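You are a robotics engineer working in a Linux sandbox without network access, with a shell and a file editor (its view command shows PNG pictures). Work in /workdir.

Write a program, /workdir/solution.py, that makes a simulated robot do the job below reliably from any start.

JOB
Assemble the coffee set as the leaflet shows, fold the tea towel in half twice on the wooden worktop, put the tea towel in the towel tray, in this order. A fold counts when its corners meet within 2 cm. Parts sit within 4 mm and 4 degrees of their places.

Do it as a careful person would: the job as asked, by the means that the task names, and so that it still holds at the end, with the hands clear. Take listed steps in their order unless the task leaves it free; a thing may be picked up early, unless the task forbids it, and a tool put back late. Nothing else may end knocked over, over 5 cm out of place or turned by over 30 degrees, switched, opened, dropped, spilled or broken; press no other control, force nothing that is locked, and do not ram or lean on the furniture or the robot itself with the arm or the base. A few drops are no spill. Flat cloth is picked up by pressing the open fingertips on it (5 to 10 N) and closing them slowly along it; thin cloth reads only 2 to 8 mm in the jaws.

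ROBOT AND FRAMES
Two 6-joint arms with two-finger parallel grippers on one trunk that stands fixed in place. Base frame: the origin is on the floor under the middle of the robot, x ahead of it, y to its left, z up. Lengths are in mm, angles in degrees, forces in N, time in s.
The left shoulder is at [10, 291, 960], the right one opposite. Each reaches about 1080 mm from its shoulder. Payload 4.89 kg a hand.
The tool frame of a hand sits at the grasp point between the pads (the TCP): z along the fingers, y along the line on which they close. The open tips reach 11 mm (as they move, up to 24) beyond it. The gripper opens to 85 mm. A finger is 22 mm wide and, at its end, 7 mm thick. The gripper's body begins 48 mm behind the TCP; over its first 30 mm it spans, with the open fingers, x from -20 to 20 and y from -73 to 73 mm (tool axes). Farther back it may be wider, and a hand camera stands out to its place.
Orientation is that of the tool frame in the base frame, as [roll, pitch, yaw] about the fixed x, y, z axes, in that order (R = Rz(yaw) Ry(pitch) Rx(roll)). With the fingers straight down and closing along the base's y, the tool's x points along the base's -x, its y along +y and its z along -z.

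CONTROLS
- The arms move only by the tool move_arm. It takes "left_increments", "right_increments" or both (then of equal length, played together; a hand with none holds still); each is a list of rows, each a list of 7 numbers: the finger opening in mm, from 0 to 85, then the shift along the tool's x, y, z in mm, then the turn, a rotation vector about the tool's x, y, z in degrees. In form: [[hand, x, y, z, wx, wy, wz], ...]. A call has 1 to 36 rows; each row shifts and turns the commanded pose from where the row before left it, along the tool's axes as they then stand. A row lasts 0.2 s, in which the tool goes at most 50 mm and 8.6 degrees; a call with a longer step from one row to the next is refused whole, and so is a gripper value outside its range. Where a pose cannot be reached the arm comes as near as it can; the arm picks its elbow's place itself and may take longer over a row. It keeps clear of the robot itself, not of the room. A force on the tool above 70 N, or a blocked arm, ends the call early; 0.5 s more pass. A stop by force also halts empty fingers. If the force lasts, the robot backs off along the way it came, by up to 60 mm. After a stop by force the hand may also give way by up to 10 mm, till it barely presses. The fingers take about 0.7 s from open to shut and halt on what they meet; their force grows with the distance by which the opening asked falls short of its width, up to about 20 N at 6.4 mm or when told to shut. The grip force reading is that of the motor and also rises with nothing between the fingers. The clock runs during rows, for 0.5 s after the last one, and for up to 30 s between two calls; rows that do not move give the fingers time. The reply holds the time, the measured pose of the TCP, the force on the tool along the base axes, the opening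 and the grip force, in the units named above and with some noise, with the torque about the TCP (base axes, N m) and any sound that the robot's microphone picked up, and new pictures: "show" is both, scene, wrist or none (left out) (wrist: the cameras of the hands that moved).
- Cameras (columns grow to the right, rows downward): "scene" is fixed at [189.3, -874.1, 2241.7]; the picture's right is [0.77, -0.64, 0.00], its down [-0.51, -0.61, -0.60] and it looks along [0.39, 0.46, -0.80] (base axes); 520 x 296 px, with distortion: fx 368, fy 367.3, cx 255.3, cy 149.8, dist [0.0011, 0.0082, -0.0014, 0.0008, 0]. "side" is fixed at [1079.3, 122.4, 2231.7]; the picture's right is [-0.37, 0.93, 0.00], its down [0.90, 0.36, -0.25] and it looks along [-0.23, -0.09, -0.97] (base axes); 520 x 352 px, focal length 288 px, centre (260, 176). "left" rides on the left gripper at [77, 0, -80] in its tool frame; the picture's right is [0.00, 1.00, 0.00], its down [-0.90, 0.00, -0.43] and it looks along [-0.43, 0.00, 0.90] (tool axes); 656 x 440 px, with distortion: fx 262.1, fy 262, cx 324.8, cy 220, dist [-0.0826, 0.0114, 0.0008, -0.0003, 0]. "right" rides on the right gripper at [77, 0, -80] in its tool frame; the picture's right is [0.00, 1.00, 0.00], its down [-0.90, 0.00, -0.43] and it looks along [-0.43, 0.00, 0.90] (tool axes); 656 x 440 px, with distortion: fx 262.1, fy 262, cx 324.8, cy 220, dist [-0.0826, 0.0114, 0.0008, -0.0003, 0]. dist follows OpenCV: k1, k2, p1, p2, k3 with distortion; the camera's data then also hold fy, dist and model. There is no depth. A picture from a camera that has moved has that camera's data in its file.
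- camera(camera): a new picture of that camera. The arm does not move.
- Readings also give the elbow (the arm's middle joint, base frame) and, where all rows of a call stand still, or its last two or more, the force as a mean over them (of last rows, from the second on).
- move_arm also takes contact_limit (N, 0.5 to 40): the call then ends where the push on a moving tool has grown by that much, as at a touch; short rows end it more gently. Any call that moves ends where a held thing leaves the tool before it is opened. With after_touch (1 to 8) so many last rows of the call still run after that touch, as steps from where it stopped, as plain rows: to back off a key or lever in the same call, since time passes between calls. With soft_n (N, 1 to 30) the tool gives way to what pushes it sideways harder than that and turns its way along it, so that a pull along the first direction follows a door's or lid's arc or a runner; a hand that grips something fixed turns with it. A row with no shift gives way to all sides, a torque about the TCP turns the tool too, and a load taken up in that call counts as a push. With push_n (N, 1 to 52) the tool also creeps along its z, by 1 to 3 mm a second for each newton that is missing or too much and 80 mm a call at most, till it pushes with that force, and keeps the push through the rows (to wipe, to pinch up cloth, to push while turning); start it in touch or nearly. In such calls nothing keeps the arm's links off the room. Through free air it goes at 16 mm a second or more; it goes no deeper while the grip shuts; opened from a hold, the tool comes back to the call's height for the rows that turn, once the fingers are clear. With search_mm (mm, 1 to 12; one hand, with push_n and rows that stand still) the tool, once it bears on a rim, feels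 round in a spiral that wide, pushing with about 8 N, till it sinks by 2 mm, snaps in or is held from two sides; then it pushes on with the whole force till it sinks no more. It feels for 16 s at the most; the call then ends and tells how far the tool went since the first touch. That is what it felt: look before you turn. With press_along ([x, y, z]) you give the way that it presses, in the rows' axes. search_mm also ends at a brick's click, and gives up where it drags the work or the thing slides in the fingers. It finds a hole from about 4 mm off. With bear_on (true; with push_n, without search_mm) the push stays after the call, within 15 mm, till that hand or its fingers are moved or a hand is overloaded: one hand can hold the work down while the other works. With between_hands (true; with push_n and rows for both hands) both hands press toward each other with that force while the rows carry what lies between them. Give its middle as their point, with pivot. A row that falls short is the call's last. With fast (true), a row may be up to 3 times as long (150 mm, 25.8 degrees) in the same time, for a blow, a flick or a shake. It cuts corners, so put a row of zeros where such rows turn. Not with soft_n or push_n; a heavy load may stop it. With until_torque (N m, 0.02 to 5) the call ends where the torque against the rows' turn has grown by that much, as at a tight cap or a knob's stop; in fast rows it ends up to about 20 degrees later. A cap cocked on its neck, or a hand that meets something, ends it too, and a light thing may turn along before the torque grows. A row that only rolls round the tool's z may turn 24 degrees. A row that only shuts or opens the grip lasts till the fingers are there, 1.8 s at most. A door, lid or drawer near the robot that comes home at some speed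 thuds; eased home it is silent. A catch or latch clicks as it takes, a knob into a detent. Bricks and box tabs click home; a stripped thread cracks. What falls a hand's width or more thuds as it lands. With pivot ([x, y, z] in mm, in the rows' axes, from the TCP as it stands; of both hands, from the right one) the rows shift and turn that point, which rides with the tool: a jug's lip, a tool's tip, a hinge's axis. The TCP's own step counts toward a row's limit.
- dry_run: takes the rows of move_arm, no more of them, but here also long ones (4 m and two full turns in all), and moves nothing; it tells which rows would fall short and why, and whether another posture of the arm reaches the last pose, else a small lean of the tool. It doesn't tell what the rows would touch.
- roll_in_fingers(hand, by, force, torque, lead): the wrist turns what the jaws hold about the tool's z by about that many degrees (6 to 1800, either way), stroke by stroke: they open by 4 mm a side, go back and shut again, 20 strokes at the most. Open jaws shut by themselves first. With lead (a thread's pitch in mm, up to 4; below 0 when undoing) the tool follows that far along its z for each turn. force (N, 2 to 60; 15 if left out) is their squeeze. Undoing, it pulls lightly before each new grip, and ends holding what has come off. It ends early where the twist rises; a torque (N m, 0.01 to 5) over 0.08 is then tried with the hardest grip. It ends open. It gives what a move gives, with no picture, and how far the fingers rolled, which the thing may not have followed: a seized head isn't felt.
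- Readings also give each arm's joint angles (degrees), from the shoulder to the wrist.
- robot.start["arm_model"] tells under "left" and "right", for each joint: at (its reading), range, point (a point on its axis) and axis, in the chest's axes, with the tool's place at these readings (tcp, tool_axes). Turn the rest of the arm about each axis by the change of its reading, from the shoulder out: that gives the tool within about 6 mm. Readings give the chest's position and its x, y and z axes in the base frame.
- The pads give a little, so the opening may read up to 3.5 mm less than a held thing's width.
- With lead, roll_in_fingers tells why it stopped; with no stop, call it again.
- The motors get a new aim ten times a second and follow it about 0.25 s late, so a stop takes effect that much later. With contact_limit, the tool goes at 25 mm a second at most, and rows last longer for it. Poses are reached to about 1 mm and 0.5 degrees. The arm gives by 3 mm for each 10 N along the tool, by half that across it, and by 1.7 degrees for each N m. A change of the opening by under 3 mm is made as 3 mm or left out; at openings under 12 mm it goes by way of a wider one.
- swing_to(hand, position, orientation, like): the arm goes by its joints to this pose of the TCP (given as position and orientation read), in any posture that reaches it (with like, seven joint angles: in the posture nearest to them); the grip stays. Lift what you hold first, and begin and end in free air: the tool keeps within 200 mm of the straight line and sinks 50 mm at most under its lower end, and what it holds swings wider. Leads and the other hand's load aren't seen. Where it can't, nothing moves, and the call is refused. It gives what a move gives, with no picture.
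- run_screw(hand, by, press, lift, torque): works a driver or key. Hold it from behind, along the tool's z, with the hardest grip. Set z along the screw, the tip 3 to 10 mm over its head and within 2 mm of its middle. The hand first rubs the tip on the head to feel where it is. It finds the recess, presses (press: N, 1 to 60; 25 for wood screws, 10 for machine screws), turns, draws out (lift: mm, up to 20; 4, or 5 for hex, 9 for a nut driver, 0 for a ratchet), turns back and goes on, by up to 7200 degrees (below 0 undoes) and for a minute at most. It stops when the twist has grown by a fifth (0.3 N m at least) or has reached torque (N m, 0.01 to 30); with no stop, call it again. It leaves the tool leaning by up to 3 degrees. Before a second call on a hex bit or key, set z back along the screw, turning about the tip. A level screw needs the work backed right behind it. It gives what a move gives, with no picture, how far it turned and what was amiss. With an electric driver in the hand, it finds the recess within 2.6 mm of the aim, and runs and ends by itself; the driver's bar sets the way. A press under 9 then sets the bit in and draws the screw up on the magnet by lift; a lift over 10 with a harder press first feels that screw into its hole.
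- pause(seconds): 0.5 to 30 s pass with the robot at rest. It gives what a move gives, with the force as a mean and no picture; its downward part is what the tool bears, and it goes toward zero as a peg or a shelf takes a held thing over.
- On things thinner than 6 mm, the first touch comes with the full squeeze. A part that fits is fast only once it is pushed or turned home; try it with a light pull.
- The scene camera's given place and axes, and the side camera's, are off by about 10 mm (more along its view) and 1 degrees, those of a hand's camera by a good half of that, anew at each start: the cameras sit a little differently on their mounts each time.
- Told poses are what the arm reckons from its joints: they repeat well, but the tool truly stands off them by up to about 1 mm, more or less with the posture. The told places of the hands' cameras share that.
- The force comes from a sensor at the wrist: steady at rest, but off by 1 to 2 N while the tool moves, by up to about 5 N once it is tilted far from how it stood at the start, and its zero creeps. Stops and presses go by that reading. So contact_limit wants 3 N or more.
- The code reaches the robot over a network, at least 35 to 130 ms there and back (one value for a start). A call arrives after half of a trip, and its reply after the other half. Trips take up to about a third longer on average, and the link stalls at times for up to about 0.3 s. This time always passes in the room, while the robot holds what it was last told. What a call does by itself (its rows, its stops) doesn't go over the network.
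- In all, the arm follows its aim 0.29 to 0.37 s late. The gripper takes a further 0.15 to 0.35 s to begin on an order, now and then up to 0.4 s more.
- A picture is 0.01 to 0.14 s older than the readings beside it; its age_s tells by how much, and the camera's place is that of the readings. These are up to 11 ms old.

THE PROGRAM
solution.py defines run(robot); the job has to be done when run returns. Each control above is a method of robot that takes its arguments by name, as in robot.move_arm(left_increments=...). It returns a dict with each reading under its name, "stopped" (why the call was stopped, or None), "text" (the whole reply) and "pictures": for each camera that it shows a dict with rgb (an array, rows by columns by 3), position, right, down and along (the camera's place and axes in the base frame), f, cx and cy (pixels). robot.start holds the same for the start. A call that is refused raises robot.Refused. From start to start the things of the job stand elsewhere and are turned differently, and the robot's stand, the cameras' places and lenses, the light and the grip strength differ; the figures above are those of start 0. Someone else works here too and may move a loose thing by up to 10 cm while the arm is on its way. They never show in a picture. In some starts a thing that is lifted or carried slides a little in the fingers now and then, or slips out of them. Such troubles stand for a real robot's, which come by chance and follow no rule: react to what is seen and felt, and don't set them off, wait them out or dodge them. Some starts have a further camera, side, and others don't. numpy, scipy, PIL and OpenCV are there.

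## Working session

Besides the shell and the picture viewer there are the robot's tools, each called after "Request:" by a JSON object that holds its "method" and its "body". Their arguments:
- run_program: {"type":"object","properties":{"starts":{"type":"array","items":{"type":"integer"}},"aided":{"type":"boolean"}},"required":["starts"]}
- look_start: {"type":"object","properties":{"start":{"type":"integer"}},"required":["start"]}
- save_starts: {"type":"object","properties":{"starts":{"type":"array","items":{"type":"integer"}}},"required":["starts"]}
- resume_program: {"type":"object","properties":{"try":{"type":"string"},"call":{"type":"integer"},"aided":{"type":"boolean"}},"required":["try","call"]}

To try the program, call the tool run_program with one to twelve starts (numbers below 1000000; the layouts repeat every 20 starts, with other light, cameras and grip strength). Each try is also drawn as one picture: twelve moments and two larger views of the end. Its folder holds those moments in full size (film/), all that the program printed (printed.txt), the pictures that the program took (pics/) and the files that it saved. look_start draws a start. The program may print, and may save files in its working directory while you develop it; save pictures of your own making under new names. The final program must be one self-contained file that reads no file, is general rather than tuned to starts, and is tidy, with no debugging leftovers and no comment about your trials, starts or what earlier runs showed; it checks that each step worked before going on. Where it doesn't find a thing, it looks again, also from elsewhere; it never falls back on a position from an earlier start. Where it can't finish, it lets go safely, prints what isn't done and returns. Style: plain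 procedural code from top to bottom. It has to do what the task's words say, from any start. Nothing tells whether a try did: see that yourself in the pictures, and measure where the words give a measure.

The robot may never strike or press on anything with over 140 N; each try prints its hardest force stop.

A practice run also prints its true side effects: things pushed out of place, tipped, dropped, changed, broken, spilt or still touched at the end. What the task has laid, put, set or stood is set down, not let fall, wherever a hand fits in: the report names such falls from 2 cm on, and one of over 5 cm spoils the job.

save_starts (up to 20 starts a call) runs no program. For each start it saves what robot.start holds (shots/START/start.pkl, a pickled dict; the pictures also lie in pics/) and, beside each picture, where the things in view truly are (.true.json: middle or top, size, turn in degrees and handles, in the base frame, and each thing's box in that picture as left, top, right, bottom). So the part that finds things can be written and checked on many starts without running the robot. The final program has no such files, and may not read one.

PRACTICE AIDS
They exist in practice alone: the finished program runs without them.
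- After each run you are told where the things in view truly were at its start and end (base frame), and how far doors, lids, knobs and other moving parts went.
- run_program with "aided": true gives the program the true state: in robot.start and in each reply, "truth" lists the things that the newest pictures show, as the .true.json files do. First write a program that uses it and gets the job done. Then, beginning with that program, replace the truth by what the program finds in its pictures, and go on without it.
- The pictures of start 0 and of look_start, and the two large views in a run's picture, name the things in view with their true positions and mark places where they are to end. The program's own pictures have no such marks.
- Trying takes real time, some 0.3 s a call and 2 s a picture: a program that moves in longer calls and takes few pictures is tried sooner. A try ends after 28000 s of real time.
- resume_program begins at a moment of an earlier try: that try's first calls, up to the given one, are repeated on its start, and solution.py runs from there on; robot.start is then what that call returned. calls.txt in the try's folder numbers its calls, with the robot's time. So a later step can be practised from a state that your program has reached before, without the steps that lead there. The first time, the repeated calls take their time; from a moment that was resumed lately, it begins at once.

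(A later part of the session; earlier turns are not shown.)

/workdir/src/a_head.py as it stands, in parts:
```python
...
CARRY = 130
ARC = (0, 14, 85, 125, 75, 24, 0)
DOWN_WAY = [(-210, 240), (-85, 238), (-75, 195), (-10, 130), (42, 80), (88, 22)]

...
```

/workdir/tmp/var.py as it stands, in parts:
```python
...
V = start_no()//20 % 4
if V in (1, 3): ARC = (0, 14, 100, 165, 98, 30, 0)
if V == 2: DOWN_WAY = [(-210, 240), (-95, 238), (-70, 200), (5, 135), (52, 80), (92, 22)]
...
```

```bash
cd /workdir; cat src/e_towel.py; cat src/z_run.py; cat src/dbg.py src/dbg2.py; cat fl.sh
```

```text
# ---------------------------------------------------------------- finding the tea towel and the tray

def outline(views, low, high, z):
    """The corners of the largest pale or red-striped patch in an area: near right, far right, far left, near left."""
    P = plane(low, high, 1, z)
    light, blue, green = (np.nan_to_num(mosaic(views, P, tone, 0)) for tone in (LIGHT, BLUE, GREEN))
    pale = (blue > 0.19) & (green < 0.12) & ((light > -0.15) | (P[..., 0] > known['edge'] + 4))
    mask = ndimage.binary_closing(np.pad(pale | (green < -0.09), 9, 'edge'), np.ones((9, 1)))
    points = P[largest(ndimage.binary_opening(mask, np.ones((5, 5)))[9:-9, 9:-9])]
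    corners = []
    for way in ((-1, -1, 0), (1, -1, 0), (1, 1, 0), (-1, 1, 0)):
        tip = points[(points @ way).argmax()]
        dx, dy, _ = ((tip - points) * way).T
        depths = [((across < 19.5) & (np.abs(along - 17.5) < 10)).sum() / 20 for across, along in ((dx, dy), (dy, dx))]
        corners.append(tip + way * (vec(*depths, 0) - 19.5))
    return np.array(corners)


def largest(mask):
    patches = ndimage.label(mask)[0]
    return patches == np.bincount(patches[mask], minlength=1).argmax()


def sides(corners):
    """The lengths of an outline's right, far, left and near side."""
    return norm(np.roll(corners, -1, 0) - corners)


def depths(corners):
    """How far the far corners lie from the hem that overhangs the front edge."""
    return corners[1:3, 0] - known['edge'] + OVERHANG


def see_towel(middle, z):
    """Holds both cameras over the towel, which shows its full length, and returns the corners of its outline."""
    x, y = np.clip(middle[0] - TOWEL[0] / 2, known['edge'], 680), middle[1]
    for back, height in ((0, 310), (40, 350), (-20, 270)):
        goals = {hand: reachable(hand, viewpoint(x - back, y + 160 * SIDE[hand], TABLE + height, 0, 0)) for hand in HANDS}
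        move({hand: [shifted(pose(hand), z=max(TABLE + 100 - pose(hand)[2], 0)), goals[hand]] for hand in HANDS},
             grip=85, rest=2, show='wrist')
        corners = outline([view(hand) for hand in HANDS], (known['edge'] - 45, y - 330), (known['leaflet'] - 10, y + 330), TABLE + z)
        if np.abs(sides(corners)[1::2] - TOWEL[1]).max() < 22:
            return corners
        y = np.clip(corners[:, 1].mean(), y - 60, y + 60)
    raise RuntimeError('the tea towel was not found lying flat')


def look_down(point, height):
    """The left camera's view of a point on the worktop from about this height."""
    move({'left': reachable('left', viewpoint(point[0] - height / 4, point[1], TABLE + height, 0, 0))}, grip=85, rest=2, show='wrist')
    return view('left')


def see_stack(middle):
    """Returns the corners of the outline of the twice folded towel, which lies about this middle."""
    for height in (290, 340, 250):
        corners = outline([look_down(middle, height)], middle - 190, middle + 190, TABLE + 8)
        if np.abs(sides(corners) - np.tile(TOWEL, 2) / 2 + 5).max() < 35:
            return corners
        middle = corners.mean(0)
    raise RuntimeError('the tea towel was not found folded twice')


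def find_tray(views):
    """Looks for the green tray and notes the middle of its rim and its turn."""
    P = plane((known['edge'] - 60, 0), (known['edge'] + 600, 900), 2, TABLE + 30)
    green = ndimage.binary_opening(np.nan_to_num(mosaic(views, P, GREEN, 0.25)) > 0.16, np.ones((9, 9)))
    middle, size, turn = cv2.minAreaRect(np.float32(P[largest(green)][:, :2]))
    found = norm(np.sort(size) - TRAY) < 30
    if found:
        known['tray'], known['tray turn'] = vec(*middle, TABLE), (turn + 45) % 90 - 45
    return found


def see_tray():
    for x, y, height in ((0, 0, 360), (-40, -70, 390), (-40, 70, 390)):
        if find_tray([look_down(known['tray'] + (x, y, 0), height)]):
            return
    raise RuntimeError('the towel tray was not found')


# ---------------------------------------------------------------- handling the tea towel

def press(hands, opening, force):
    for _ in range(4):
        stay(hands, [opening] * 4, push_n=force)
        if all(now[hand + '_force'][2] > force - 3 for hand in hands):
            break


def pinch(hands, opening, anchor=(0, 0, 0)):
    """Presses the open fingertips on the cloth and closes them along it; the finger toward anchor stays put."""
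    press(hands, opening, 8)
    grips = np.r_[np.linspace(opening, 0, 7)[1:], 0, 0, 0, 0]
    paths = {}
    for hand in hands:
        p = pose(hand)
        paths[hand] = np.array([shifted(p, *vec(*anchor) * (opening - grip) / 2 + axes(p)[:, 0] * 0.15 * (-1) ** k)
                                for k, grip in enumerate(grips)])
    play(paths, grips, push_n=8)
    return has_cloth(hands)


def has_cloth(hands):
    return all(width(hand) > THINNEST for hand in hands)


def carry(paths):
    """Carries the cloth along the paths; where a hand loses it on the first half, takes it back."""
    if play(paths) and has_cloth(paths):
        return True
    row = norm(paths['left'][:, :3] - pose('left')[:3]).argmin()
    late = row > len(paths['left']) / 2
    move({hand: path[row:] if late else path[row::-1] for hand, path in paths.items()}, step=20)
    return late


def raise_hands(hands, height):
    move({hand: shifted(pose(hand), z=height) for hand in hands}, step=20)


def leaning(hand, point, spin, toward):
    """The pose of the fingertips at a point, leaning toward that side (+1 is left) as far as reach and room need."""
    for lean in range(0, 36, 2):
        p = vec(*point, 0, toward * lean, spin) + vec(0, 0, 11 * np.sin(np.radians(lean)), 0, 0, 0)
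        if stretch(hand, shifted(p, z=30)) < REACH - 5 and clearance(p[None], hull(36), obstacles())[0] > 12:
            break
    return p


def slide_to_edge(near):
    """Slides the open towel by its near corners till that hem hangs over the front edge, clear of the board."""
    right = min(max(-110, known['big ring'][1] + 130, known['small ring'][1] + 80), near[0, 1])
    near = {'right': near[0], 'left': near[1]}
    spots = {hand: posed(near[hand] + (30, -30 * SIDE[hand], 2), 0, 90 * SIDE[hand]) for hand in HANDS}
    move({hand: [reachable(hand, shifted(spots[hand], z=170)), spots[hand]] for hand in HANDS}, grip=0, step=30)
    press(HANDS, 0, 6)
    move({hand: shifted(pose(hand), known['edge'] - OVERHANG - near[hand][0], right - near['right'][1]) for hand in HANDS},
         step=12, push_n=6)
    raise_hands(HANDS, 70)
    return see_towel(vec(0, right + TOWEL[1] / 2), 2)


def fold_forward(corners):
    """Brings the far hem to the near one with both hands."""
    far = {'right': corners[1], 'left': corners[2]}
    along = (corners[2] - corners[1]) / norm(corners[2] - corners[1])
    across = np.cross((0, 0, 1), along) * (TOWEL[0] - FOLD_SHORT)
    grips = {hand: leaning(hand, (*far[hand][:2] - (2.5, 16 * SIDE[hand]), TABLE + 1), 90 * SIDE[hand], -SIDE[hand])
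             for hand in HANDS}
    move({hand: [shifted(grips[hand], -40, 0, 50), shifted(grips[hand], z=3)] for hand in HANDS}, grip=36, step=25)
    s = np.linspace(0.04, 0.98, 22)[:, None]
    arc = np.c_[(across + FOLD_BIAS * along) * (1 - np.cos(np.pi * s)) / 2 + (7 + 105 * np.sin(np.pi * s)) * (0, 0, 1),
                FOLD_LEAN * s * (1, 0, 0)]
    upright = np.maximum(2 * s - 1, 0) * (0, 0, 0, 1, 1, 0)
    over = pinch(HANDS, 36) and carry({hand: grips[hand] * (1 - upright) + arc for hand in HANDS})
    stay(HANDS, [20 if over else 36])
    move({hand: [shifted(pose(hand), -25 * over, 0, 15), shifted(pose(hand), -60, 0, 100)] for hand in HANDS}, step=12)
    return see_towel(vec(0, corners[:, 1].mean()), 7 if over else 2)


def take_hems(hand, hem):
    """Closes the level fingers on the hems that overhang at this pose."""
    move({hand: shifted(hem, *-45 * axes(hem)[:, 2])}, grip=HEM_OPEN)
    move({hand: hem}, step=10, contact_limit=6)
    stay([hand], [46, 34, 22, 12, 0, 0, 0])
    return has_cloth([hand])


def take_crease(crease):
    for _ in range(2):
        move({'left': [shifted(crease, z=26), shifted(crease, z=4)]}, grip=30, step=15)
        if pinch(['left'], 30, anchor=(-1, 0, 0)):
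            return True
        crease = shifted(crease, -4)
    return False


def fold_sideways(corners, skew):
    """Brings the left end to the right one: the right hand takes both hems where they overhang, the left the crease."""
    left, right = corners[3, 1], corners[0, 1]
    hem = vec(known['edge'] + HEM_IN, left - 14, TABLE + 3, PITCH, 0, 90)
    while stretch('right', hem) > REACH and hem[4] < 30:
        hem[3:] = np.r_[PITCH * heading(hem[4] * 0.8 + 2)[:2], 90 + hem[4] * 0.8 + 2]
    crease = vec(corners[2, 0] - CREASE_IN, corners[2, 1] - 13, TABLE + 1, 0, 0, -90)
    move({'left': [shifted(pose('left'), y=60), shifted(crease, z=106)],
          'right': [vec(known['edge'] - 70, left - 300, TABLE + 150, 30, 0, -20), shifted(hem, -70, -150, 90)]}, grip=46)
    over = take_hems('right', hem) and take_crease(crease)
    if over:
        start = {'right': pose('right'), 'left': np.r_[pose('left')[:2], crease[2:]]}
        goal = {hand: (p[0] + skew, right + left - p[1] - SIDE_OVER) for hand, p in start.items()}
        end = {'right': vec(*goal['right'], TABLE + 22, 78, 0, -90),
               'left': leaning('left', (*goal['left'], TABLE + 14), 90, -1)}
        s = np.linspace(0.02, 1, 34)[:, None]
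        way = (1 - np.cos(np.pi * s)) / 4 + s / 2
        lift = np.interp(way, (0, 0.03, 0.25, 0.5, 0.75, 0.9, 1), ARC) * vec(0, 0, 1, 0, 0, 0)
        over = carry({hand: start[hand] + (end[hand] - start[hand]) * np.c_[way, way, way, s, s, s] + lift for hand in HANDS})
    stay(['left'], [26])
    raise_hands(['left'], 110)
    stay(['right'], [18])
    move({'right': shifted(pose('right'), -50)}, step=8)
    move({'right': [vec(known['edge'] - 125, -250, TABLE + 120, 30, 0, 0), vec(*PARKED['right'])]})
    return over


def push_stack(corners, x):
    """Slides the folded towel under the open fingertips till its near side lies at this x."""
    middle = corners.mean(0)
    p = posed((*middle[:2], TABLE + 8))
    move({'left': [shifted(p, z=70), p]}, grip=70, step=25)
    press(['left'], 70, 5)
    shift = x - corners[[0, 3], 0].mean()
    move({'left': shifted(pose('left'), shift)}, step=6, push_n=5)
    raise_hands(['left'], 80)
    return middle + (shift, 0, 0)


def fold_towel():
    """Folds the towel in half twice at the front edge and slides it back on to the worktop; returns its middle."""
    near = see_towel(known['towel'], 2)[[0, 3]]
    for _ in range(3):
        corners = slide_to_edge(near)
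        if depths(corners).max() < TOWEL[0] + 7:
            break
        near = corners[1:3] - (TOWEL[0], 0, 0)
    else:
        raise RuntimeError('the tea towel could not be slid to the edge')
    skew = corners[1, 0] - corners[2, 0]
    for _ in range(3):
        corners = fold_forward(corners)
        if depths(corners).min() < TOWEL[0] - 40:
            break
    require(np.abs(depths(corners) - TOWEL[0] / 2).max() < 20, 'the first fold did not come out')
    for attempt in range(3):
        if attempt:
            corners = see_towel(corners.mean(0), 7)
        if fold_sideways(corners, skew + SKEW):
            return push_stack(see_stack(vec(known['edge'] + 60, corners[0, 1] + TOWEL[1] / 4, TABLE)), known['edge'] + 50)
    raise RuntimeError('the second fold was not made')


def lay_in_tray(corners):
    """Pinches the folded towel at its spine, lifts it and lays it down across the tray; returns about where it lies."""
    middle, turn = known['tray'], known['tray turn']
    spine = (corners[2] + corners[3]) / 2
    p = vec(spine[0], spine[1] - SPINE_DEPTH / 2 + 7, TABLE + 1, 0, 0, 0)
    move({'left': shifted(p, z=60)}, grip=SPINE_DEPTH + 14, step=25)
    move({'left': shifted(p, z=6)}, step=6, contact_limit=6)
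    lies = corners.mean(0)
    if pinch(['left'], SPINE_DEPTH + 14, anchor=(0, -1, 0)):
        start = posed((*pose('left')[:2], TABLE))
        lies = middle + np.clip((start[:3] - middle) @ heading(turn), -35, 35) * heading(turn)
        down = [posed(lies + y * heading(turn + 90) + (0, 0, z), 0, turn) for y, z in DOWN_WAY]
        if not move({'left': [shifted(start, z=30), shifted(start, z=CARRY)] + down}, step=14):
            lies = pose('left')[:3] - (0, 80, 0)
    stay(['left'], [24])
    raise_hands(['left'], 120)
    return lies


def is_in_tray(middle):
    """Whether the folded towel lies within the rim, with the tray's green showing before and behind it."""
    corners, turn = see_stack(middle), known['tray turn']
    within = np.abs((corners - known['tray']) @ np.c_[heading(turn + 90), heading(turn)]) < vec(*TRAY) / 2 + 8
    beside = np.linspace(corners[:2], corners[:1:-1], 12) + vec((-18, 0, 0), (18, 0, 0))
    return within.all() and (mosaic([view('left')], beside, GREEN) > 0.1).mean() > 0.6


def put_towel_away(middle):
    for _ in range(3):
        see_tray()
        middle = lay_in_tray(see_stack(middle))
        if is_in_tray(middle):
            return
    raise RuntimeError('the tea towel could not be laid in the tray')


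# ---------------------------------------------------------------- the job

def release():
    """Lowers what a hand still holds till it touches, lets it go and draws both hands back."""
    for hand in HANDS:
        if THINNEST < width(hand) and now[hand + '_asked'] < width(hand) - 0.5:
            move({hand: np.r_[pose(hand)[:2], TABLE + 4, pose(hand)[3:]]}, step=5, contact_limit=4)
            stay([hand], [min(width(hand) + 14, 85)])
    move({hand: shifted(pose(hand), z=max(TABLE + 180 - pose(hand)[2], 0)) for hand in HANDS}, step=15)


def run(robot):
    now.clear()
    now.update(robot.start, robot=robot, left_asked=85, right_asked=85)
    known.clear()
    known.update(left=np.zeros(6), right=np.zeros(6))
    left_to_do = ['assemble the coffee set', 'fold the tea towel', 'put the tea towel in the tray']
    try:
        first_look()
        assemble()
        left_to_do.pop(0)
        travel(vec(known['edge'], -300, TABLE + 200, 0, 0, 0), hull(85), obstacles())
        middle = fold_towel()
        left_to_do.pop(0)
        put_towel_away(middle)
    except (RuntimeError, robot.Refused) as failure:
        print(f'Not done: {", ".join(left_to_do)} ({failure}).')
        release()
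    move({hand: vec(*PARKED[hand]) for hand in HANDS})


# ======== debugging wrapper (not part of the final program)
import builtins, os, pickle, re, time, traceback
np.set_printoptions(precision=1, suppress=True, linewidth=220)
TRUE = {}; SHOTS = []; TAG = ['']
def log(*a):
    with open('log.txt', 'a') as f: builtins.print('%6.1f' % now.get('t', 0), *a, file=f)
def start_no():
    m = re.search(r'start(\d+)', os.getcwd()); return int(m.group(1)) if m else -1
def absorb():
    for t in now.get('truth') or []: TRUE[t['name']] = t
def short(x):
    if isinstance(x, dict): return 'D'
    if isinstance(x, (list, tuple)): return '[' + ','.join(short(k) for k in x[:6]) + ']'
    if isinstance(x, np.ndarray): return (str(x) if x.shape != (4, 3) else ' '.join('(%d,%d)' % tuple(k[:2]) for k in x)) if x.size <= 12 else 'A'
    if isinstance(x, (float, np.floating)): return '%.2f' % x
    return str(x)
def traced(name, args=2, after=None):
    f = globals()[name]
    def g(*a, **k):
        TAG.append(name + ' ' + ' '.join(x for x in a if isinstance(x, str))); t = time.process_time()
        try: r = f(*a, **k)
        finally: TAG.pop()
        log('#', name, *[short(x) for x in a[:args]], '->', short(r), 'cpu %.1f' % (time.process_time()-t), after(*a) if after else '')
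        return r
    globals()[name] = g
_play = play
def play(paths, grips=None, **o):
    r = _play(paths, grips, **o); absorb()
    if (not r or 'contact_limit' in o) and not TAG[-1].startswith('touch'): log('  play', TAG[-1], r, now['stopped'], *[(h, str(pose(h)), 'to', str(paths[h][-1]), 'F', now[h+'_force'], 'w', width(h)) for h in paths])
    return r
_view = view
def view(hand):
    v = _view(hand)
    SHOTS.append(dict(tag=TAG[-1], hand=hand, pic=dict(now['pictures'][hand]), pose=pose(hand), truth=dict(TRUE), w=width(hand), t=now['t']))
    return v
def err(name):
    if name not in TRUE or name not in known: return ''
    t = TRUE[name]; return 'err %s z%s tilt %s' % (known[name][:2]-t['centre'][:2], t['foot_top_z'], t['tilt'])
def inhand(name, *a):
    if name not in TRUE: return ''
    p = pose('right'); t = TRUE[name]
    return 'in hand %s held %s tilt %s w %s' % ((vec(*t['centre'])-(0, 0, PARTS[name]['height']/2)-p[:3])@axes(p), a[3], t['tilt'], width('right'))
def off(views, name):
    s = 'seen %s ' % (known[name]-seat_of(name))
    if name in TRUE:
        b = TRUE['serving board']; c = vec(*b['centre'])+heading(b['yaw'])*(45.5 if name == 'milk pot' else -33.5)
        s += 'true %s z%s tilt %s' % ((TRUE[name]['centre']-c)[:2], TRUE[name]['foot_top_z'], TRUE[name]['tilt'])
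    return s
traced('calibrate', 0, lambda *a: (str(known['left']), str(known['right'])))
traced('find_front_edge', 0, lambda *a: TRUE.get('wooden worktop', {}).get('top'))
traced('find_leaflet', 0, lambda *a: TRUE.get('coffee set leaflet', {}).get('centre'))
traced('find_board', 0); traced('find_part', 2, lambda v, n: err(n)); traced('look_again', 1); traced('survey', 0)
traced('plan_grip'); traced('pick', 1, lambda n, l: (err(n), width('right'))); traced('set_down', 1, inhand)
traced('touch_down', 0); traced('board_in_place', 1); traced('is_seated', 2, off); traced('put', 1)
_run = run
def run(robot):
    try: _run(robot)
    except Exception: log('# crash', traceback.format_exc())
    log('# over')
    pickle.dump(dict(shots=SHOTS, known=known), open('shots.pkl', 'wb'))
def print(*a): log('# PRINT', *a)


def tow(*a):
    if 'tea towel' not in TRUE: return ''
    t = TRUE['tea towel']; c = np.array(t['own_corners']); E = TRUE['wooden worktop']['top'][0]-315 if 0 else known['edge']
    d = {f'{a}{b}': np.linalg.norm((c[a]-c[b])[:2]) for a, b in [(0,1),(3,2),(0,3),(1,2),(0,2),(1,3)]}
    f = lambda a, b: '(%+d,%+d,%d)' % (*(c[a]-c[b])[:2], c[a][2]-910)
    if d['01'] > 200 and d['03'] > 300: return 'TRUE ' + ' '.join('(%d,%d,%d)' % tuple(k-(0, 0, 910)) for k in c)
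    if d['03'] > 300: rel = 'c1%s c3(%d,%d,%d) c2-c3%s' % (f(1,0), c[3][0]-E, c[3][1], c[3][2]-910, f(2,3))
    else: rel = ' '.join('c%d%s' % (k, f(k,0)) for k in (1, 2, 3))
    return 'TRUE c0(%d,%d,%d) ' % (c[0][0]-E, c[0][1], c[0][2]-910) + rel + ' top %d MAX %.0f' % (t['top_z']-910, max(d.values()) if d['03'] < 300 else max(d['01'], d['32']))
def peek(tag, hand='left'):
    now.update({k: v for k, v in now['robot'].camera(camera='scene').items() if k == 'truth'}); absorb(); log('# peek', tag, tow())
for _n in ('see_towel', 'see_stack'): traced(_n, 0, tow)
traced('take_hems', 1, lambda h, *a: width(h))
traced('pinch', 2, lambda h, *a: [width(k) for k in h])
for _n in ('fold_sideways', 'carry', 'is_in_tray'): traced(_n, 0)
traced('see_tray', 0, lambda: (str(known['tray']), '%.1f' % known['tray turn'], TRUE.get('towel tray', {}).get('centre'), TRUE.get('towel tray', {}).get('yaw')))
#!/bin/sh
# summary of a full run
date; for d in runs/$1_*; do echo == $d; awk '/touch_down/{t=t" "$5} /is_seated/{a=a" |"t; if($0!~/-> True/)a=a" NOTSEATED"; if($NF!=0)a=a" TILT"$NF; t=""} /look_again/{a=a" RELOOK"} /set_down.*None/{a=a" SLIP"} END{print "   seat",a}' $d/log.txt; sed -n '/see_towel/,$p' $d/log.txt | grep -v -E "carry -> True|fold_.* -> True|over$|play take_hems.* True|play   *True|is_in_tray -> True|see_tray" | sed 's/cpu [0-9.]* //; s/-> ([^T]*TRUE//; s/stopped in row \([0-9]*\).*got/row \1/' | tail -n +2 | cut -c1-${2:-170}; grep -E "PRINT|crash" $d/log.txt | head -1; done
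```

```bash
cd /workdir; cp -r src src_031; python3 - <<'E'
import re
s=open('src/a_head.py').read()
s=s.replace("ARC = (0, 14, 85, 125, 75, 24, 0)","ARC = (0, 14, 100, 165, 98, 30, 0)")
s=s.replace("DOWN_WAY = [(-210, 240), (-85, 238), (-75, 195), (-10, 130), (42, 80), (88, 22)]","DOWN_WAY = [(-140, 130), (-55, 130), (35, 80), (78, 22)]")
open('src/a_head.py','w').write(s)
E
./mk.sh src/dbg.py src/dbg2.py; ls runs | tail -5; cat runs/029_start*/printed.txt | head; ls runs/029_start*/ | head -30
```

```text
983 main.py
031_start442
031_start446
031_start460
031_start462
031_start466
runs/029_start265/:
calls.txt
film
film.png
log.txt
pics
printed.txt
shots.pkl
solution.py

runs/029_start268/:
calls.txt
film
film.png
log.txt
pics
printed.txt
shots.pkl
solution.py

runs/029_start269/:
calls.txt
film
film.png
log.txt
pics
printed.txt
shots.pkl
solution.py
```

Request:
{"method": "run_program", "body": {"starts": [1003,1004,1007,1014,1016,1018,1000,1001,1002,1006]}}

```text
start 1003: the program ran to its end; ended at 396 s after 150 calls; force stops 0; side effects: none; picture: runs/032_start1003/film.png
truly, at the start (base frame, mm): serving board middle [835.0, -463.0, 916.0], turned 2.0 degrees; tasting glass middle [868.0, -94.0, 945.0], turned 155.0 degrees; filter saucer middle [651.0, -368.0, 919.0], turned 98.0 degrees; filter chamber middle [810.0, -204.0, 936.0], turned -73.0 degrees; filter press middle [876.0, -298.0, 930.0], turned 118.0 degrees; filter lid middle [718.0, -151.0, 923.0], turned 35.0 degrees; milk pot middle [781.0, -290.0, 932.0], turned 107.0 degrees; tea towel middle [870.0, 151.0, 911.0], its own corners [[712.0, -54.0, 911.0], [1013.0, -57.0, 911.0], [1022.0, 346.0, 911.0], [721.0, 348.0, 911.0]], 100% lying open; wooden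 worktop top [890.0, 41.0, 910.0], turned -90.0 degrees; towel tray top [860.0, 504.0, 914.0], turned -86.0 degrees
truly, at the end (base frame, mm): serving board middle [835.0, -462.0, 916.0], turned 2.0 degrees; tasting glass middle [803.0, -463.0, 953.0], turned 145.0 degrees; filter saucer middle [803.0, -462.0, 991.0], turned 98.0 degrees; filter chamber middle [802.0, -462.0, 1015.0], turned -72.0 degrees; filter press middle [802.0, -462.0, 1013.0], turned -149.0 degrees; filter lid middle [802.0, -462.0, 1049.0], turned 35.0 degrees; milk pot middle [880.0, -459.0, 940.0], turned -55.0 degrees; tea towel middle [829.0, 492.0, 919.0], its own corners [[762.0, 389.0, 915.0], [774.0, 395.0, 925.0], [768.0, 397.0, 925.0], [777.0, 394.0, 927.0]], 26% lying open; wooden worktop top [890.0, 41.0, 910.0], turned -90.0 degrees; towel tray top [860.0, 504.0, 914.0], turned -86.0 degrees
truly, parts that move: top sink unit drawer slides from 0 (shut) to 475 (open) mm: 0 at the start, 0 to 0 on the way, 0 at the end; second sink unit drawer slides from 0 (shut) to 475 (open) mm: 0 at the start, 0 to 0 on the way, 0 at the end; third sink unit drawer slides from 0 (shut) to 475 (open) mm: 0 at the start, 0 to 0 on the way, 0 at the end; tap lever turns from 0 (shut) to 40 (open) degrees: 0 at the start, 0 to 0 on the way, 0 at the end

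start 1004: the program ran to its end; ended at 305 s after 126 calls; force stops 0; side effects: none; picture: runs/032_start1004/film.png
truly, at the start (base frame, mm): serving board middle [862.0, -352.0, 916.0], turned 1.0 degrees; tasting glass middle [890.0, -250.0, 945.0], turned -90.0 degrees; filter saucer middle [842.0, -479.0, 919.0], turned -65.0 degrees; filter chamber middle [887.0, -138.0, 936.0], turned -100.0 degrees; filter press middle [650.0, -429.0, 930.0], turned -34.0 degrees; filter lid middle [696.0, -191.0, 924.0], turned 53.0 degrees; milk pot middle [673.0, -327.0, 932.0], turned -60.0 degrees; tea towel middle [870.0, 101.0, 911.0], its own corners [[712.0, -104.0, 911.0], [1013.0, -107.0, 911.0], [1022.0, 296.0, 911.0], [721.0, 298.0, 911.0]], 100% lying open; wooden worktop top [890.0, -9.0, 910.0], turned -90.0 degrees; towel tray top [819.0, 444.0, 914.0], turned -91.0 degrees
truly, at the end (base frame, mm): serving board middle [862.0, -352.0, 916.0], turned 1.0 degrees; tasting glass middle [829.0, -352.0, 953.0], turned -89.0 degrees; filter saucer middle [828.0, -352.0, 991.0], turned -64.0 degrees; filter chamber middle [827.0, -353.0, 1015.0], turned -99.0 degrees; filter press middle [827.0, -353.0, 1013.0], turned -34.0 degrees; filter lid middle [826.0, -353.0, 1049.0], turned 55.0 degrees; milk pot middle [908.0, -349.0, 940.0], turned 140.0 degrees; tea towel middle [799.0, 447.0, 919.0], its own corners [[735.0, 346.0, 915.0], [731.0, 354.0, 923.0], [727.0, 341.0, 923.0], [726.0, 353.0, 930.0]], 27% lying open; wooden worktop top [890.0, -9.0, 910.0], turned -90.0 degrees; towel tray top [819.0, 444.0, 914.0], turned -91.0 degrees
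truly, parts that move: top sink unit drawer slides from 0 (shut) to 475 (open) mm: 0 at the start, 0 to 0 on the way, 0 at the end; second sink unit drawer slides from 0 (shut) to 475 (open) mm: 0 at the start, 0 to 0 on the way, 0 at the end; third sink unit drawer slides from 0 (shut) to 475 (open) mm: 0 at the start, 0 to 0 on the way, 0 at the end; tap lever turns from 0 (shut) to 40 (open) degrees: 0 at the start, 0 to 0 on the way, 0 at the end; tap spout turns from 0 (shut) to 60 (open) degrees: 0 at the start, 0 to 0 on the way, 0 at the end

start 1007: the program ran to its end; ended at 299 s after 114 calls; force stops 0; side effects: none; picture: runs/032_start1007/film.png
truly, at the start (base frame, mm): serving board middle [767.0, -365.0, 916.0], turned -86.0 degrees; tasting glass middle [894.0, -133.0, 945.0], turned -158.0 degrees; filter saucer middle [898.0, -448.0, 919.0], turned -156.0 degrees; filter chamber middle [754.0, -94.0, 936.0], turned 22.0 degrees; filter press middle [663.0, -223.0, 930.0], turned -34.0 degrees; filter lid middle [648.0, -435.0, 923.0], turned -45.0 degrees; milk pot middle [893.0, -236.0, 932.0], turned -39.0 degrees; tea towel middle [870.0, 151.0, 911.0], its own corners [[712.0, -54.0, 911.0], [1013.0, -57.0, 911.0], [1022.0, 346.0, 911.0], [721.0, 348.0, 911.0]], 100% lying open; wooden worktop top [890.0, 41.0, 910.0], turned -90.0 degrees; towel tray top [760.0, 500.0, 914.0], turned -89.0 degrees
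truly, at the end (base frame, mm): serving board middle [767.0, -365.0, 916.0], turned -86.0 degrees; tasting glass middle [766.0, -332.0, 953.0], turned -158.0 degrees; filter saucer middle [765.0, -331.0, 991.0], turned -156.0 degrees; filter chamber middle [764.0, -331.0, 1015.0], turned 22.0 degrees; filter press middle [764.0, -331.0, 1013.0], turned -34.0 degrees; filter lid middle [765.0, -331.0, 1049.0], turned -45.0 degrees; milk pot middle [771.0, -411.0, 940.0], turned 30.0 degrees; tea towel middle [720.0, 502.0, 919.0], its own corners [[645.0, 406.0, 915.0], [642.0, 418.0, 921.0], [635.0, 407.0, 917.0], [642.0, 412.0, 926.0]], 27% lying open; wooden worktop top [890.0, 41.0, 910.0], turned -90.0 degrees; towel tray top [760.0, 500.0, 914.0], turned -89.0 degrees; towel tray middle [760.0, 500.0, 925.0], turned -89.0 degrees
truly, parts that move: top sink unit drawer slides from 0 (shut) to 475 (open) mm: 0 at the start, 0 to 0 on the way, 0 at the end; second sink unit drawer slides from 0 (shut) to 475 (open) mm: 0 at the start, 0 to 0 on the way, 0 at the end; third sink unit drawer slides from 0 (shut) to 475 (open) mm: 0 at the start, 0 to 0 on the way, 0 at the end

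start 1014: the program ran to its end; ended at 301 s after 115 calls; force stops 0; side effects: none; picture: runs/032_start1014/film.png
truly, at the start (base frame, mm): serving board middle [869.0, -322.0, 916.0], turned 18.0 degrees; tasting glass middle [921.0, -117.0, 945.0], turned -178.0 degrees; filter saucer middle [792.0, -478.0, 919.0], turned 9.0 degrees; filter chamber middle [743.0, -117.0, 936.0], turned -103.0 degrees; filter press middle [687.0, -474.0, 931.0], turned -75.0 degrees; filter lid middle [698.0, -381.0, 924.0], turned -99.0 degrees; milk pot middle [654.0, -306.0, 932.0], turned -29.0 degrees; tea towel middle [872.0, 142.0, 911.0], its own corners [[708.0, -58.0, 911.0], [1009.0, -69.0, 911.0], [1029.0, 333.0, 911.0], [728.0, 344.0, 911.0]], 100% lying open; wooden worktop top [890.0, 41.0, 910.0], turned -90.0 degrees; towel tray top [766.0, 503.0, 914.0], turned -95.0 degrees
truly, at the end (base frame, mm): serving board middle [870.0, -322.0, 916.0], turned 18.0 degrees; tasting glass middle [839.0, -331.0, 953.0], turned -177.0 degrees; filter saucer middle [838.0, -331.0, 991.0], turned 9.0 degrees; filter chamber middle [839.0, -332.0, 1015.0], turned -103.0 degrees; filter press middle [838.0, -332.0, 1013.0], turned -74.0 degrees; filter lid middle [838.0, -332.0, 1049.0], turned -100.0 degrees; milk pot middle [914.0, -308.0, 940.0], turned -158.0 degrees; tea towel middle [747.0, 505.0, 918.0], its own corners [[662.0, 415.0, 915.0], [665.0, 417.0, 925.0], [661.0, 418.0, 926.0], [667.0, 425.0, 929.0]], 27% lying open; wooden worktop top [890.0, 41.0, 910.0], turned -90.0 degrees; towel tray top [766.0, 503.0, 914.0], turned -95.0 degrees; towel tray middle [766.0, 503.0, 925.0], turned -95.0 degrees
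truly, parts that move: top sink unit drawer slides from 0 (shut) to 475 (open) mm: 0 at the start, 0 to 0 on the way, 0 at the end; second sink unit drawer slides from 0 (shut) to 475 (open) mm: 0 at the start, 0 to 0 on the way, 0 at the end; third sink unit drawer slides from 0 (shut) to 475 (open) mm: 0 at the start, 0 to 0 on the way, 0 at the end

start 1016: the program ran to its end; ended at 312 s after 127 calls; force stops 0; side effects: none; picture: runs/032_start1016/film.png
truly, at the start (base frame, mm): serving board middle [785.0, -325.0, 916.0], turned -90.0 degrees; tasting glass middle [774.0, -141.0, 945.0], turned 118.0 degrees; filter saucer middle [907.0, -285.0, 919.0], turned -73.0 degrees; filter chamber middle [865.0, -118.0, 936.0], turned -1.0 degrees; filter press middle [909.0, -457.0, 930.0], turned -139.0 degrees; filter lid middle [680.0, -467.0, 924.0], turned 45.0 degrees; milk pot middle [667.0, -373.0, 932.0], turned -10.0 degrees; tea towel middle [870.0, 151.0, 911.0], its own corners [[712.0, -54.0, 911.0], [1013.0, -57.0, 911.0], [1022.0, 346.0, 911.0], [721.0, 348.0, 911.0]], 100% lying open; wooden worktop top [890.0, 41.0, 910.0], turned -90.0 degrees; towel tray top [792.0, 507.0, 914.0], turned -94.0 degrees
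truly, at the end (base frame, mm): serving board middle [785.0, -325.0, 916.0], turned -90.0 degrees; tasting glass middle [784.0, -292.0, 953.0], turned 119.0 degrees; filter saucer middle [784.0, -291.0, 991.0], turned -33.0 degrees; filter chamber middle [785.0, -290.0, 1015.0], turned 0.0 degrees; filter press middle [784.0, -289.0, 1013.0], turned -139.0 degrees; filter lid middle [785.0, -290.0, 1049.0], turned 44.0 degrees; milk pot middle [786.0, -370.0, 940.0], turned 60.0 degrees; tea towel middle [764.0, 508.0, 918.0], its own corners [[686.0, 409.0, 915.0], [690.0, 412.0, 926.0], [698.0, 403.0, 919.0], [697.0, 419.0, 925.0]], 27% lying open; wooden worktop top [890.0, 41.0, 910.0], turned -90.0 degrees; towel tray top [792.0, 507.0, 914.0], turned -94.0 degrees; towel tray middle [792.0, 507.0, 925.0], turned -94.0 degrees
truly, parts that move: top sink unit drawer slides from 0 (shut) to 475 (open) mm: 0 at the start, 0 to 0 on the way, 0 at the end; second sink unit drawer slides from 0 (shut) to 475 (open) mm: 0 at the start, 0 to 0 on the way, 0 at the end; third sink unit drawer slides from 0 (shut) to 475 (open) mm: 0 at the start, 0 to 0 on the way, 0 at the end

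start 1018: the program ran to its end; ended at 292 s after 114 calls; force stops 0; side effects: none; picture: runs/032_start1018/film.png
truly, at the start (base frame, mm): serving board middle [778.0, -326.0, 916.0], turned 173.0 degrees; tasting glass middle [663.0, -98.0, 945.0], turned -154.0 degrees; filter saucer middle [889.0, -464.0, 919.0], turned -93.0 degrees; filter chamber middle [826.0, -136.0, 936.0], turned 63.0 degrees; filter press middle [895.0, -220.0, 930.0], turned 112.0 degrees; filter lid middle [649.0, -459.0, 923.0], turned -164.0 degrees; milk pot middle [693.0, -182.0, 932.0], turned 180.0 degrees; tea towel middle [870.0, 151.0, 911.0], its own corners [[712.0, -54.0, 911.0], [1013.0, -57.0, 911.0], [1022.0, 346.0, 911.0], [721.0, 348.0, 911.0]], 100% lying open; wooden worktop top [890.0, 41.0, 910.0], turned -90.0 degrees; towel tray top [782.0, 502.0, 914.0], turned -89.0 degrees
truly, at the end (base frame, mm): serving board middle [778.0, -326.0, 916.0], turned 173.0 degrees; tasting glass middle [812.0, -331.0, 953.0], turned -154.0 degrees; filter saucer middle [811.0, -330.0, 991.0], turned -93.0 degrees; filter chamber middle [811.0, -331.0, 1015.0], turned 63.0 degrees; filter press middle [811.0, -331.0, 1013.0], turned 111.0 degrees; filter lid middle [811.0, -331.0, 1049.0], turned -164.0 degrees; milk pot middle [733.0, -321.0, 940.0], turned 179.0 degrees; tea towel middle [764.0, 501.0, 918.0], its own corners [[698.0, 397.0, 915.0], [705.0, 399.0, 927.0], [696.0, 396.0, 926.0], [700.0, 409.0, 932.0]], 27% lying open; wooden worktop top [890.0, 41.0, 910.0], turned -90.0 degrees; towel tray top [782.0, 502.0, 914.0], turned -89.0 degrees; towel tray middle [782.0, 502.0, 925.0], turned -89.0 degrees
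truly, parts that move: top sink unit drawer slides from 0 (shut) to 475 (open) mm: 0 at the start, 0 to 0 on the way, 0 at the end; second sink unit drawer slides from 0 (shut) to 475 (open) mm: 0 at the start, 0 to 0 on the way, 0 at the end; third sink unit drawer slides from 0 (shut) to 475 (open) mm: 0 at the start, 0 to 0 on the way, 0 at the end

start 1000: the program ran to its end; ended at 335 s after 127 calls; force stops 0; side effects: none; picture: runs/032_start1000/film.png
truly, at the start (base frame, mm): serving board middle [790.0, -372.0, 916.0], turned -84.0 degrees; tasting glass middle [705.0, -215.0, 945.0], turned 51.0 degrees; filter saucer middle [912.0, -424.0, 919.0], turned -157.0 degrees; filter chamber middle [664.0, -522.0, 936.0], turned 176.0 degrees; filter press middle [765.0, -549.0, 930.0], turned -149.0 degrees; filter lid middle [666.0, -414.0, 923.0], turned 2.0 degrees; milk pot middle [814.0, -162.0, 932.0], turned -63.0 degrees; tea towel middle [883.0, 91.0, 911.0], its own corners [[720.0, -110.0, 911.0], [1021.0, -120.0, 911.0], [1039.0, 283.0, 911.0], [738.0, 292.0, 911.0]], 100% lying open; wooden worktop top [890.0, -9.0, 910.0], turned -90.0 degrees; towel tray top [823.0, 460.0, 914.0], turned -91.0 degrees
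truly, at the end (base frame, mm): serving board middle [790.0, -372.0, 916.0], turned -84.0 degrees; tasting glass middle [787.0, -340.0, 953.0], turned 52.0 degrees; filter saucer middle [787.0, -339.0, 991.0], turned -157.0 degrees; filter chamber middle [787.0, -338.0, 1015.0], turned 178.0 degrees; filter press middle [786.0, -338.0, 1013.0], turned -149.0 degrees; filter lid middle [787.0, -337.0, 1049.0], turned 3.0 degrees; milk pot middle [796.0, -418.0, 940.0], turned 17.0 degrees; tea towel middle [787.0, 457.0, 918.0], its own corners [[708.0, 359.0, 915.0], [710.0, 363.0, 926.0], [714.0, 358.0, 921.0], [718.0, 370.0, 927.0]], 26% lying open; wooden worktop top [890.0, -9.0, 910.0], turned -90.0 degrees; towel tray top [823.0, 460.0, 914.0], turned -91.0 degrees
truly, parts that move: top sink unit drawer slides from 0 (shut) to 475 (open) mm: 0 at the start, 0 to 0 on the way, 0 at the end; second sink unit drawer slides from 0 (shut) to 475 (open) mm: 0 at the start, 0 to 0 on the way, 0 at the end; third sink unit drawer slides from 0 (shut) to 475 (open) mm: 0 at the start, 0 to 0 on the way, 0 at the end; tap lever turns from 0 (shut) to 40 (open) degrees: 0 at the start, 0 to 0 on the way, 0 at the end; tap spout turns from 0 (shut) to 60 (open) degrees: 0 at the start, 0 to 0 on the way, 0 at the end

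start 1001: the program ran to its end; ended at 277 s after 108 calls; force stops 0; side effects: none; picture: runs/032_start1001/film.png
truly, at the start (base frame, mm): serving board middle [823.0, -336.0, 916.0], turned -90.0 degrees; tasting glass middle [685.0, -167.0, 945.0], turned 176.0 degrees; filter saucer middle [814.0, -481.0, 919.0], turned 101.0 degrees; filter chamber middle [874.0, -136.0, 936.0], turned -98.0 degrees; filter press middle [677.0, -425.0, 931.0], turned 18.0 degrees; filter lid middle [600.0, -231.0, 923.0], turned 169.0 degrees; milk pot middle [695.0, -351.0, 932.0], turned -22.0 degrees; tea towel middle [806.0, 114.0, 911.0], its own corners [[650.0, -93.0, 911.0], [952.0, -92.0, 911.0], [955.0, 311.0, 911.0], [654.0, 310.0, 911.0]], 100% lying open; wooden worktop top [890.0, 41.0, 910.0], turned -90.0 degrees; towel tray top [769.0, 494.0, 914.0], turned -91.0 degrees
truly, at the end (base frame, mm): serving board middle [823.0, -336.0, 916.0], turned -90.0 degrees; tasting glass middle [823.0, -302.0, 953.0], turned 176.0 degrees; filter saucer middle [824.0, -301.0, 991.0], turned 61.0 degrees; filter chamber middle [824.0, -300.0, 1015.0], turned -98.0 degrees; filter press middle [823.0, -300.0, 1013.0], turned 18.0 degrees; filter lid middle [824.0, -299.0, 1049.0], turned 168.0 degrees; milk pot middle [824.0, -381.0, 940.0], turned 48.0 degrees; tea towel middle [702.0, -41.0, 915.0], its own corners [[622.0, -124.0, 911.0], [627.0, -120.0, 923.0], [631.0, -144.0, 911.0], [685.0, -62.0, 915.0]], 27% lying open; wooden worktop top [890.0, 41.0, 910.0], turned -90.0 degrees; towel tray top [769.0, 494.0, 914.0], turned -91.0 degrees; towel tray middle [769.0, 494.0, 925.0], turned -91.0 degrees
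truly, parts that move: top sink unit drawer slides from 0 (shut) to 475 (open) mm: 0 at the start, 0 to 0 on the way, 0 at the end; second sink unit drawer slides from 0 (shut) to 475 (open) mm: 0 at the start, 0 to 0 on the way, 0 at the end; third sink unit drawer slides from 0 (shut) to 475 (open) mm: 0 at the start, 0 to 0 on the way, 0 at the end

start 1002: the program ran to its end; ended at 315 s after 125 calls; force stops 0; side effects: none; picture: runs/032_start1002/film.png
truly, at the start (base frame, mm): serving board middle [737.0, -395.0, 916.0], turned -85.0 degrees; tasting glass middle [905.0, -456.0, 945.0], turned 89.0 degrees; filter saucer middle [837.0, -570.0, 919.0], turned -160.0 degrees; filter chamber middle [891.0, -311.0, 936.0], turned -90.0 degrees; filter press middle [638.0, -535.0, 930.0], turned -180.0 degrees; filter lid middle [624.0, -246.0, 923.0], turned 11.0 degrees; milk pot middle [862.0, -215.0, 932.0], turned -155.0 degrees; tea towel middle [817.0, 44.0, 911.0], its own corners [[659.0, -161.0, 911.0], [961.0, -163.0, 911.0], [968.0, 240.0, 911.0], [667.0, 241.0, 911.0]], 100% lying open; wooden worktop top [890.0, -59.0, 910.0], turned -90.0 degrees; towel tray top [803.0, 401.0, 914.0], turned -89.0 degrees; towel tray middle [803.0, 401.0, 925.0], turned -89.0 degrees
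truly, at the end (base frame, mm): serving board middle [737.0, -395.0, 916.0], turned -85.0 degrees; tasting glass middle [734.0, -360.0, 953.0], turned 89.0 degrees; filter saucer middle [734.0, -359.0, 991.0], turned -159.0 degrees; filter chamber middle [734.0, -358.0, 1015.0], turned -90.0 degrees; filter press middle [734.0, -358.0, 1013.0], turned -180.0 degrees; filter lid middle [734.0, -359.0, 1049.0], turned 11.0 degrees; milk pot middle [740.0, -440.0, 940.0], turned -75.0 degrees; tea towel middle [773.0, 400.0, 918.0], its own corners [[694.0, 302.0, 915.0], [698.0, 305.0, 926.0], [700.0, 304.0, 927.0], [704.0, 311.0, 929.0]], 26% lying open; wooden worktop top [890.0, -59.0, 910.0], turned -90.0 degrees; towel tray top [803.0, 401.0, 914.0], turned -89.0 degrees; towel tray middle [803.0, 401.0, 925.0], turned -89.0 degrees
truly, parts that move: top sink unit drawer slides from 0 (shut) to 475 (open) mm: 0 at the start, 0 to 0 on the way, 0 at the end; tap spout turns from 0 (shut) to 60 (open) degrees: 0 at the start, 0 to 0 on the way, 0 at the end; second sink unit drawer slides from 0 (shut) to 475 (open) mm: 0 at the start, 0 to 0 on the way, 0 at the end; third sink unit drawer slides from 0 (shut) to 475 (open) mm: 0 at the start, 0 to 0 on the way, 0 at the end

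start 1006: the program ran to its end; ended at 310 s after 118 calls; force stops 0; side effects: none; picture: runs/032_start1006/film.png
truly, at the start (base frame, mm): serving board middle [795.0, -364.0, 916.0], turned -99.0 degrees; tasting glass middle [906.0, -289.0, 945.0], turned -164.0 degrees; filter saucer middle [816.0, -512.0, 919.0], turned 9.0 degrees; filter chamber middle [808.0, -159.0, 936.0], turned 131.0 degrees; filter press middle [692.0, -501.0, 931.0], turned 27.0 degrees; filter lid middle [898.0, -374.0, 923.0], turned -174.0 degrees; milk pot middle [658.0, -427.0, 932.0], turned -5.0 degrees; tea towel middle [870.0, 101.0, 911.0], its own corners [[712.0, -104.0, 911.0], [1013.0, -107.0, 911.0], [1022.0, 296.0, 911.0], [721.0, 298.0, 911.0]], 100% lying open; wooden worktop top [890.0, -9.0, 910.0], turned -90.0 degrees; towel tray top [762.0, 459.0, 914.0], turned -91.0 degrees
truly, at the end (base frame, mm): serving board middle [795.0, -364.0, 916.0], turned -99.0 degrees; tasting glass middle [802.0, -331.0, 953.0], turned -165.0 degrees; filter saucer middle [802.0, -331.0, 991.0], turned 39.0 degrees; filter chamber middle [802.0, -331.0, 1015.0], turned 131.0 degrees; filter press middle [802.0, -332.0, 1013.0], turned 27.0 degrees; filter lid middle [802.0, -330.0, 1049.0], turned -104.0 degrees; milk pot middle [788.0, -410.0, 940.0], turned 54.0 degrees; tea towel middle [727.0, 458.0, 918.0], its own corners [[645.0, 360.0, 915.0], [651.0, 364.0, 926.0], [659.0, 357.0, 920.0], [657.0, 370.0, 925.0]], 27% lying open; wooden worktop top [890.0, -9.0, 910.0], turned -90.0 degrees; towel tray top [762.0, 459.0, 914.0], turned -91.0 degrees; towel tray middle [762.0, 459.0, 925.0], turned -91.0 degrees
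truly, parts that move: top sink unit drawer slides from 0 (shut) to 475 (open) mm: 0 at the start, 0 to 0 on the way, 0 at the end; second sink unit drawer slides from 0 (shut) to 475 (open) mm: 0 at the start, 0 to 0 on the way, 0 at the end; third sink unit drawer slides from 0 (shut) to 475 (open) mm: 0 at the start, 0 to 0 on the way, 0 at the end
```

```bash
cd /workdir; cat runs/032_start*/printed.txt; sed -n '/see_towel/,$p' runs/032_start1001/log.txt | cut -c1-250; echo; sed -n '/see_towel/,$p' runs/032_start1003/log.txt | cut -c1-200
```

```text
 163.1 # see_towel -> (651,-89) (951,-88) (954,311) (655,310) cpu 0.3 
 177.4 # see_towel -> (562,-107) (845,-106) (844,293) (561,292) cpu 0.3 
 186.8 # pinch [left,right] 36 -> True cpu 0.0 [2.0, 2.0]
 191.9 # carry -> True cpu 0.0 
 201.0 # see_towel -> (562,-104) (703,-105) (701,298) (556,288) cpu 0.3 
 212.2   play take_hems right True None ('right', '[573.5 274.8 913.5  88.    0.2  90.1]', 'to', '[573.  274.8 913.   88.    0.   90. ]', 'F', [3.7, 0.3, 0.8], 'w', 50.2)
 219.6 # take_hems right -> True cpu 0.0 7.3
 226.1 # pinch [left] 30 -> True cpu 0.0 [5.0]
 233.6 # carry -> True cpu 0.1 
 246.3 # fold_sideways -> True cpu 0.3 
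 250.1 # see_stack -> (568,-141) (709,-144) (721,56) (558,57) cpu 0.1 
 264.5 # see_tray -> None cpu 0.1 ('[781.  494.2 910. ]', '-1.0', None, None)
 272.0 # PRINT Not done: put the tea towel in the tray (the tea towel was not found folded twice).
 277.0 # over

 257.1 # see_towel -> (712,-53) (947,-48) (947,346) (722,347) cpu 0.2 
 272.7 # see_towel -> (562,-106) (846,-103) (843,296) (561,293) cpu 0.3 
 282.0 # pinch [left,right] 36 -> True cpu 0.0 [2.0, 2.0]
 287.2 # carry -> True cpu 0.0 
 296.2 # see_towel -> (562,-104) (702,-103) (699,300) (554,289) cpu 0.3 
 307.6   play take_hems right True None ('right', '[573.  275.9 913.1  88.1   0.5  90. ]', 'to', '[573.  275.2 913.   88.    0.   90. ]', 'F', [-0.8, 0.2, 0.9], 'w', 50.0)
 311.0 # take_hems right -> True cpu 0.0 2.3
 317.6 # pinch [left] 30 -> True cpu 0.0 [3.6]
 325.2 # carry -> True cpu 0.1 
 339.0 # fold_sideways -> True cpu 0.2 
 342.8 # see_stack -> (553,-119) (700,-127) (713,68) (551,70) cpu 0.1 
 359.5 # see_tray -> None cpu 0.0 ('[860.  502.4 910. ]', '3.4', None, None)
 365.2 # see_stack -> (628,-123) (773,-129) (785,68) (623,71) cpu 0.2 
 370.9   play  True None ('left', '[704.7  65.3 916.5  -0.1  -0.2  -0.4]', 'to', '[704.5  65.2 917.    0.    0.    0. ]', 'F', [-0.5, -0.1, 0.4], 'w', 38.3)
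 375.3 # pinch [left] 38 -> True cpu 0.0 [7.2]
 392.7 # see_stack -> (752,396) (918,392) (901,595) (738,583) cpu 0.1 
 392.7 # is_in_tray -> True cpu 0.1 
 395.6 # over
```

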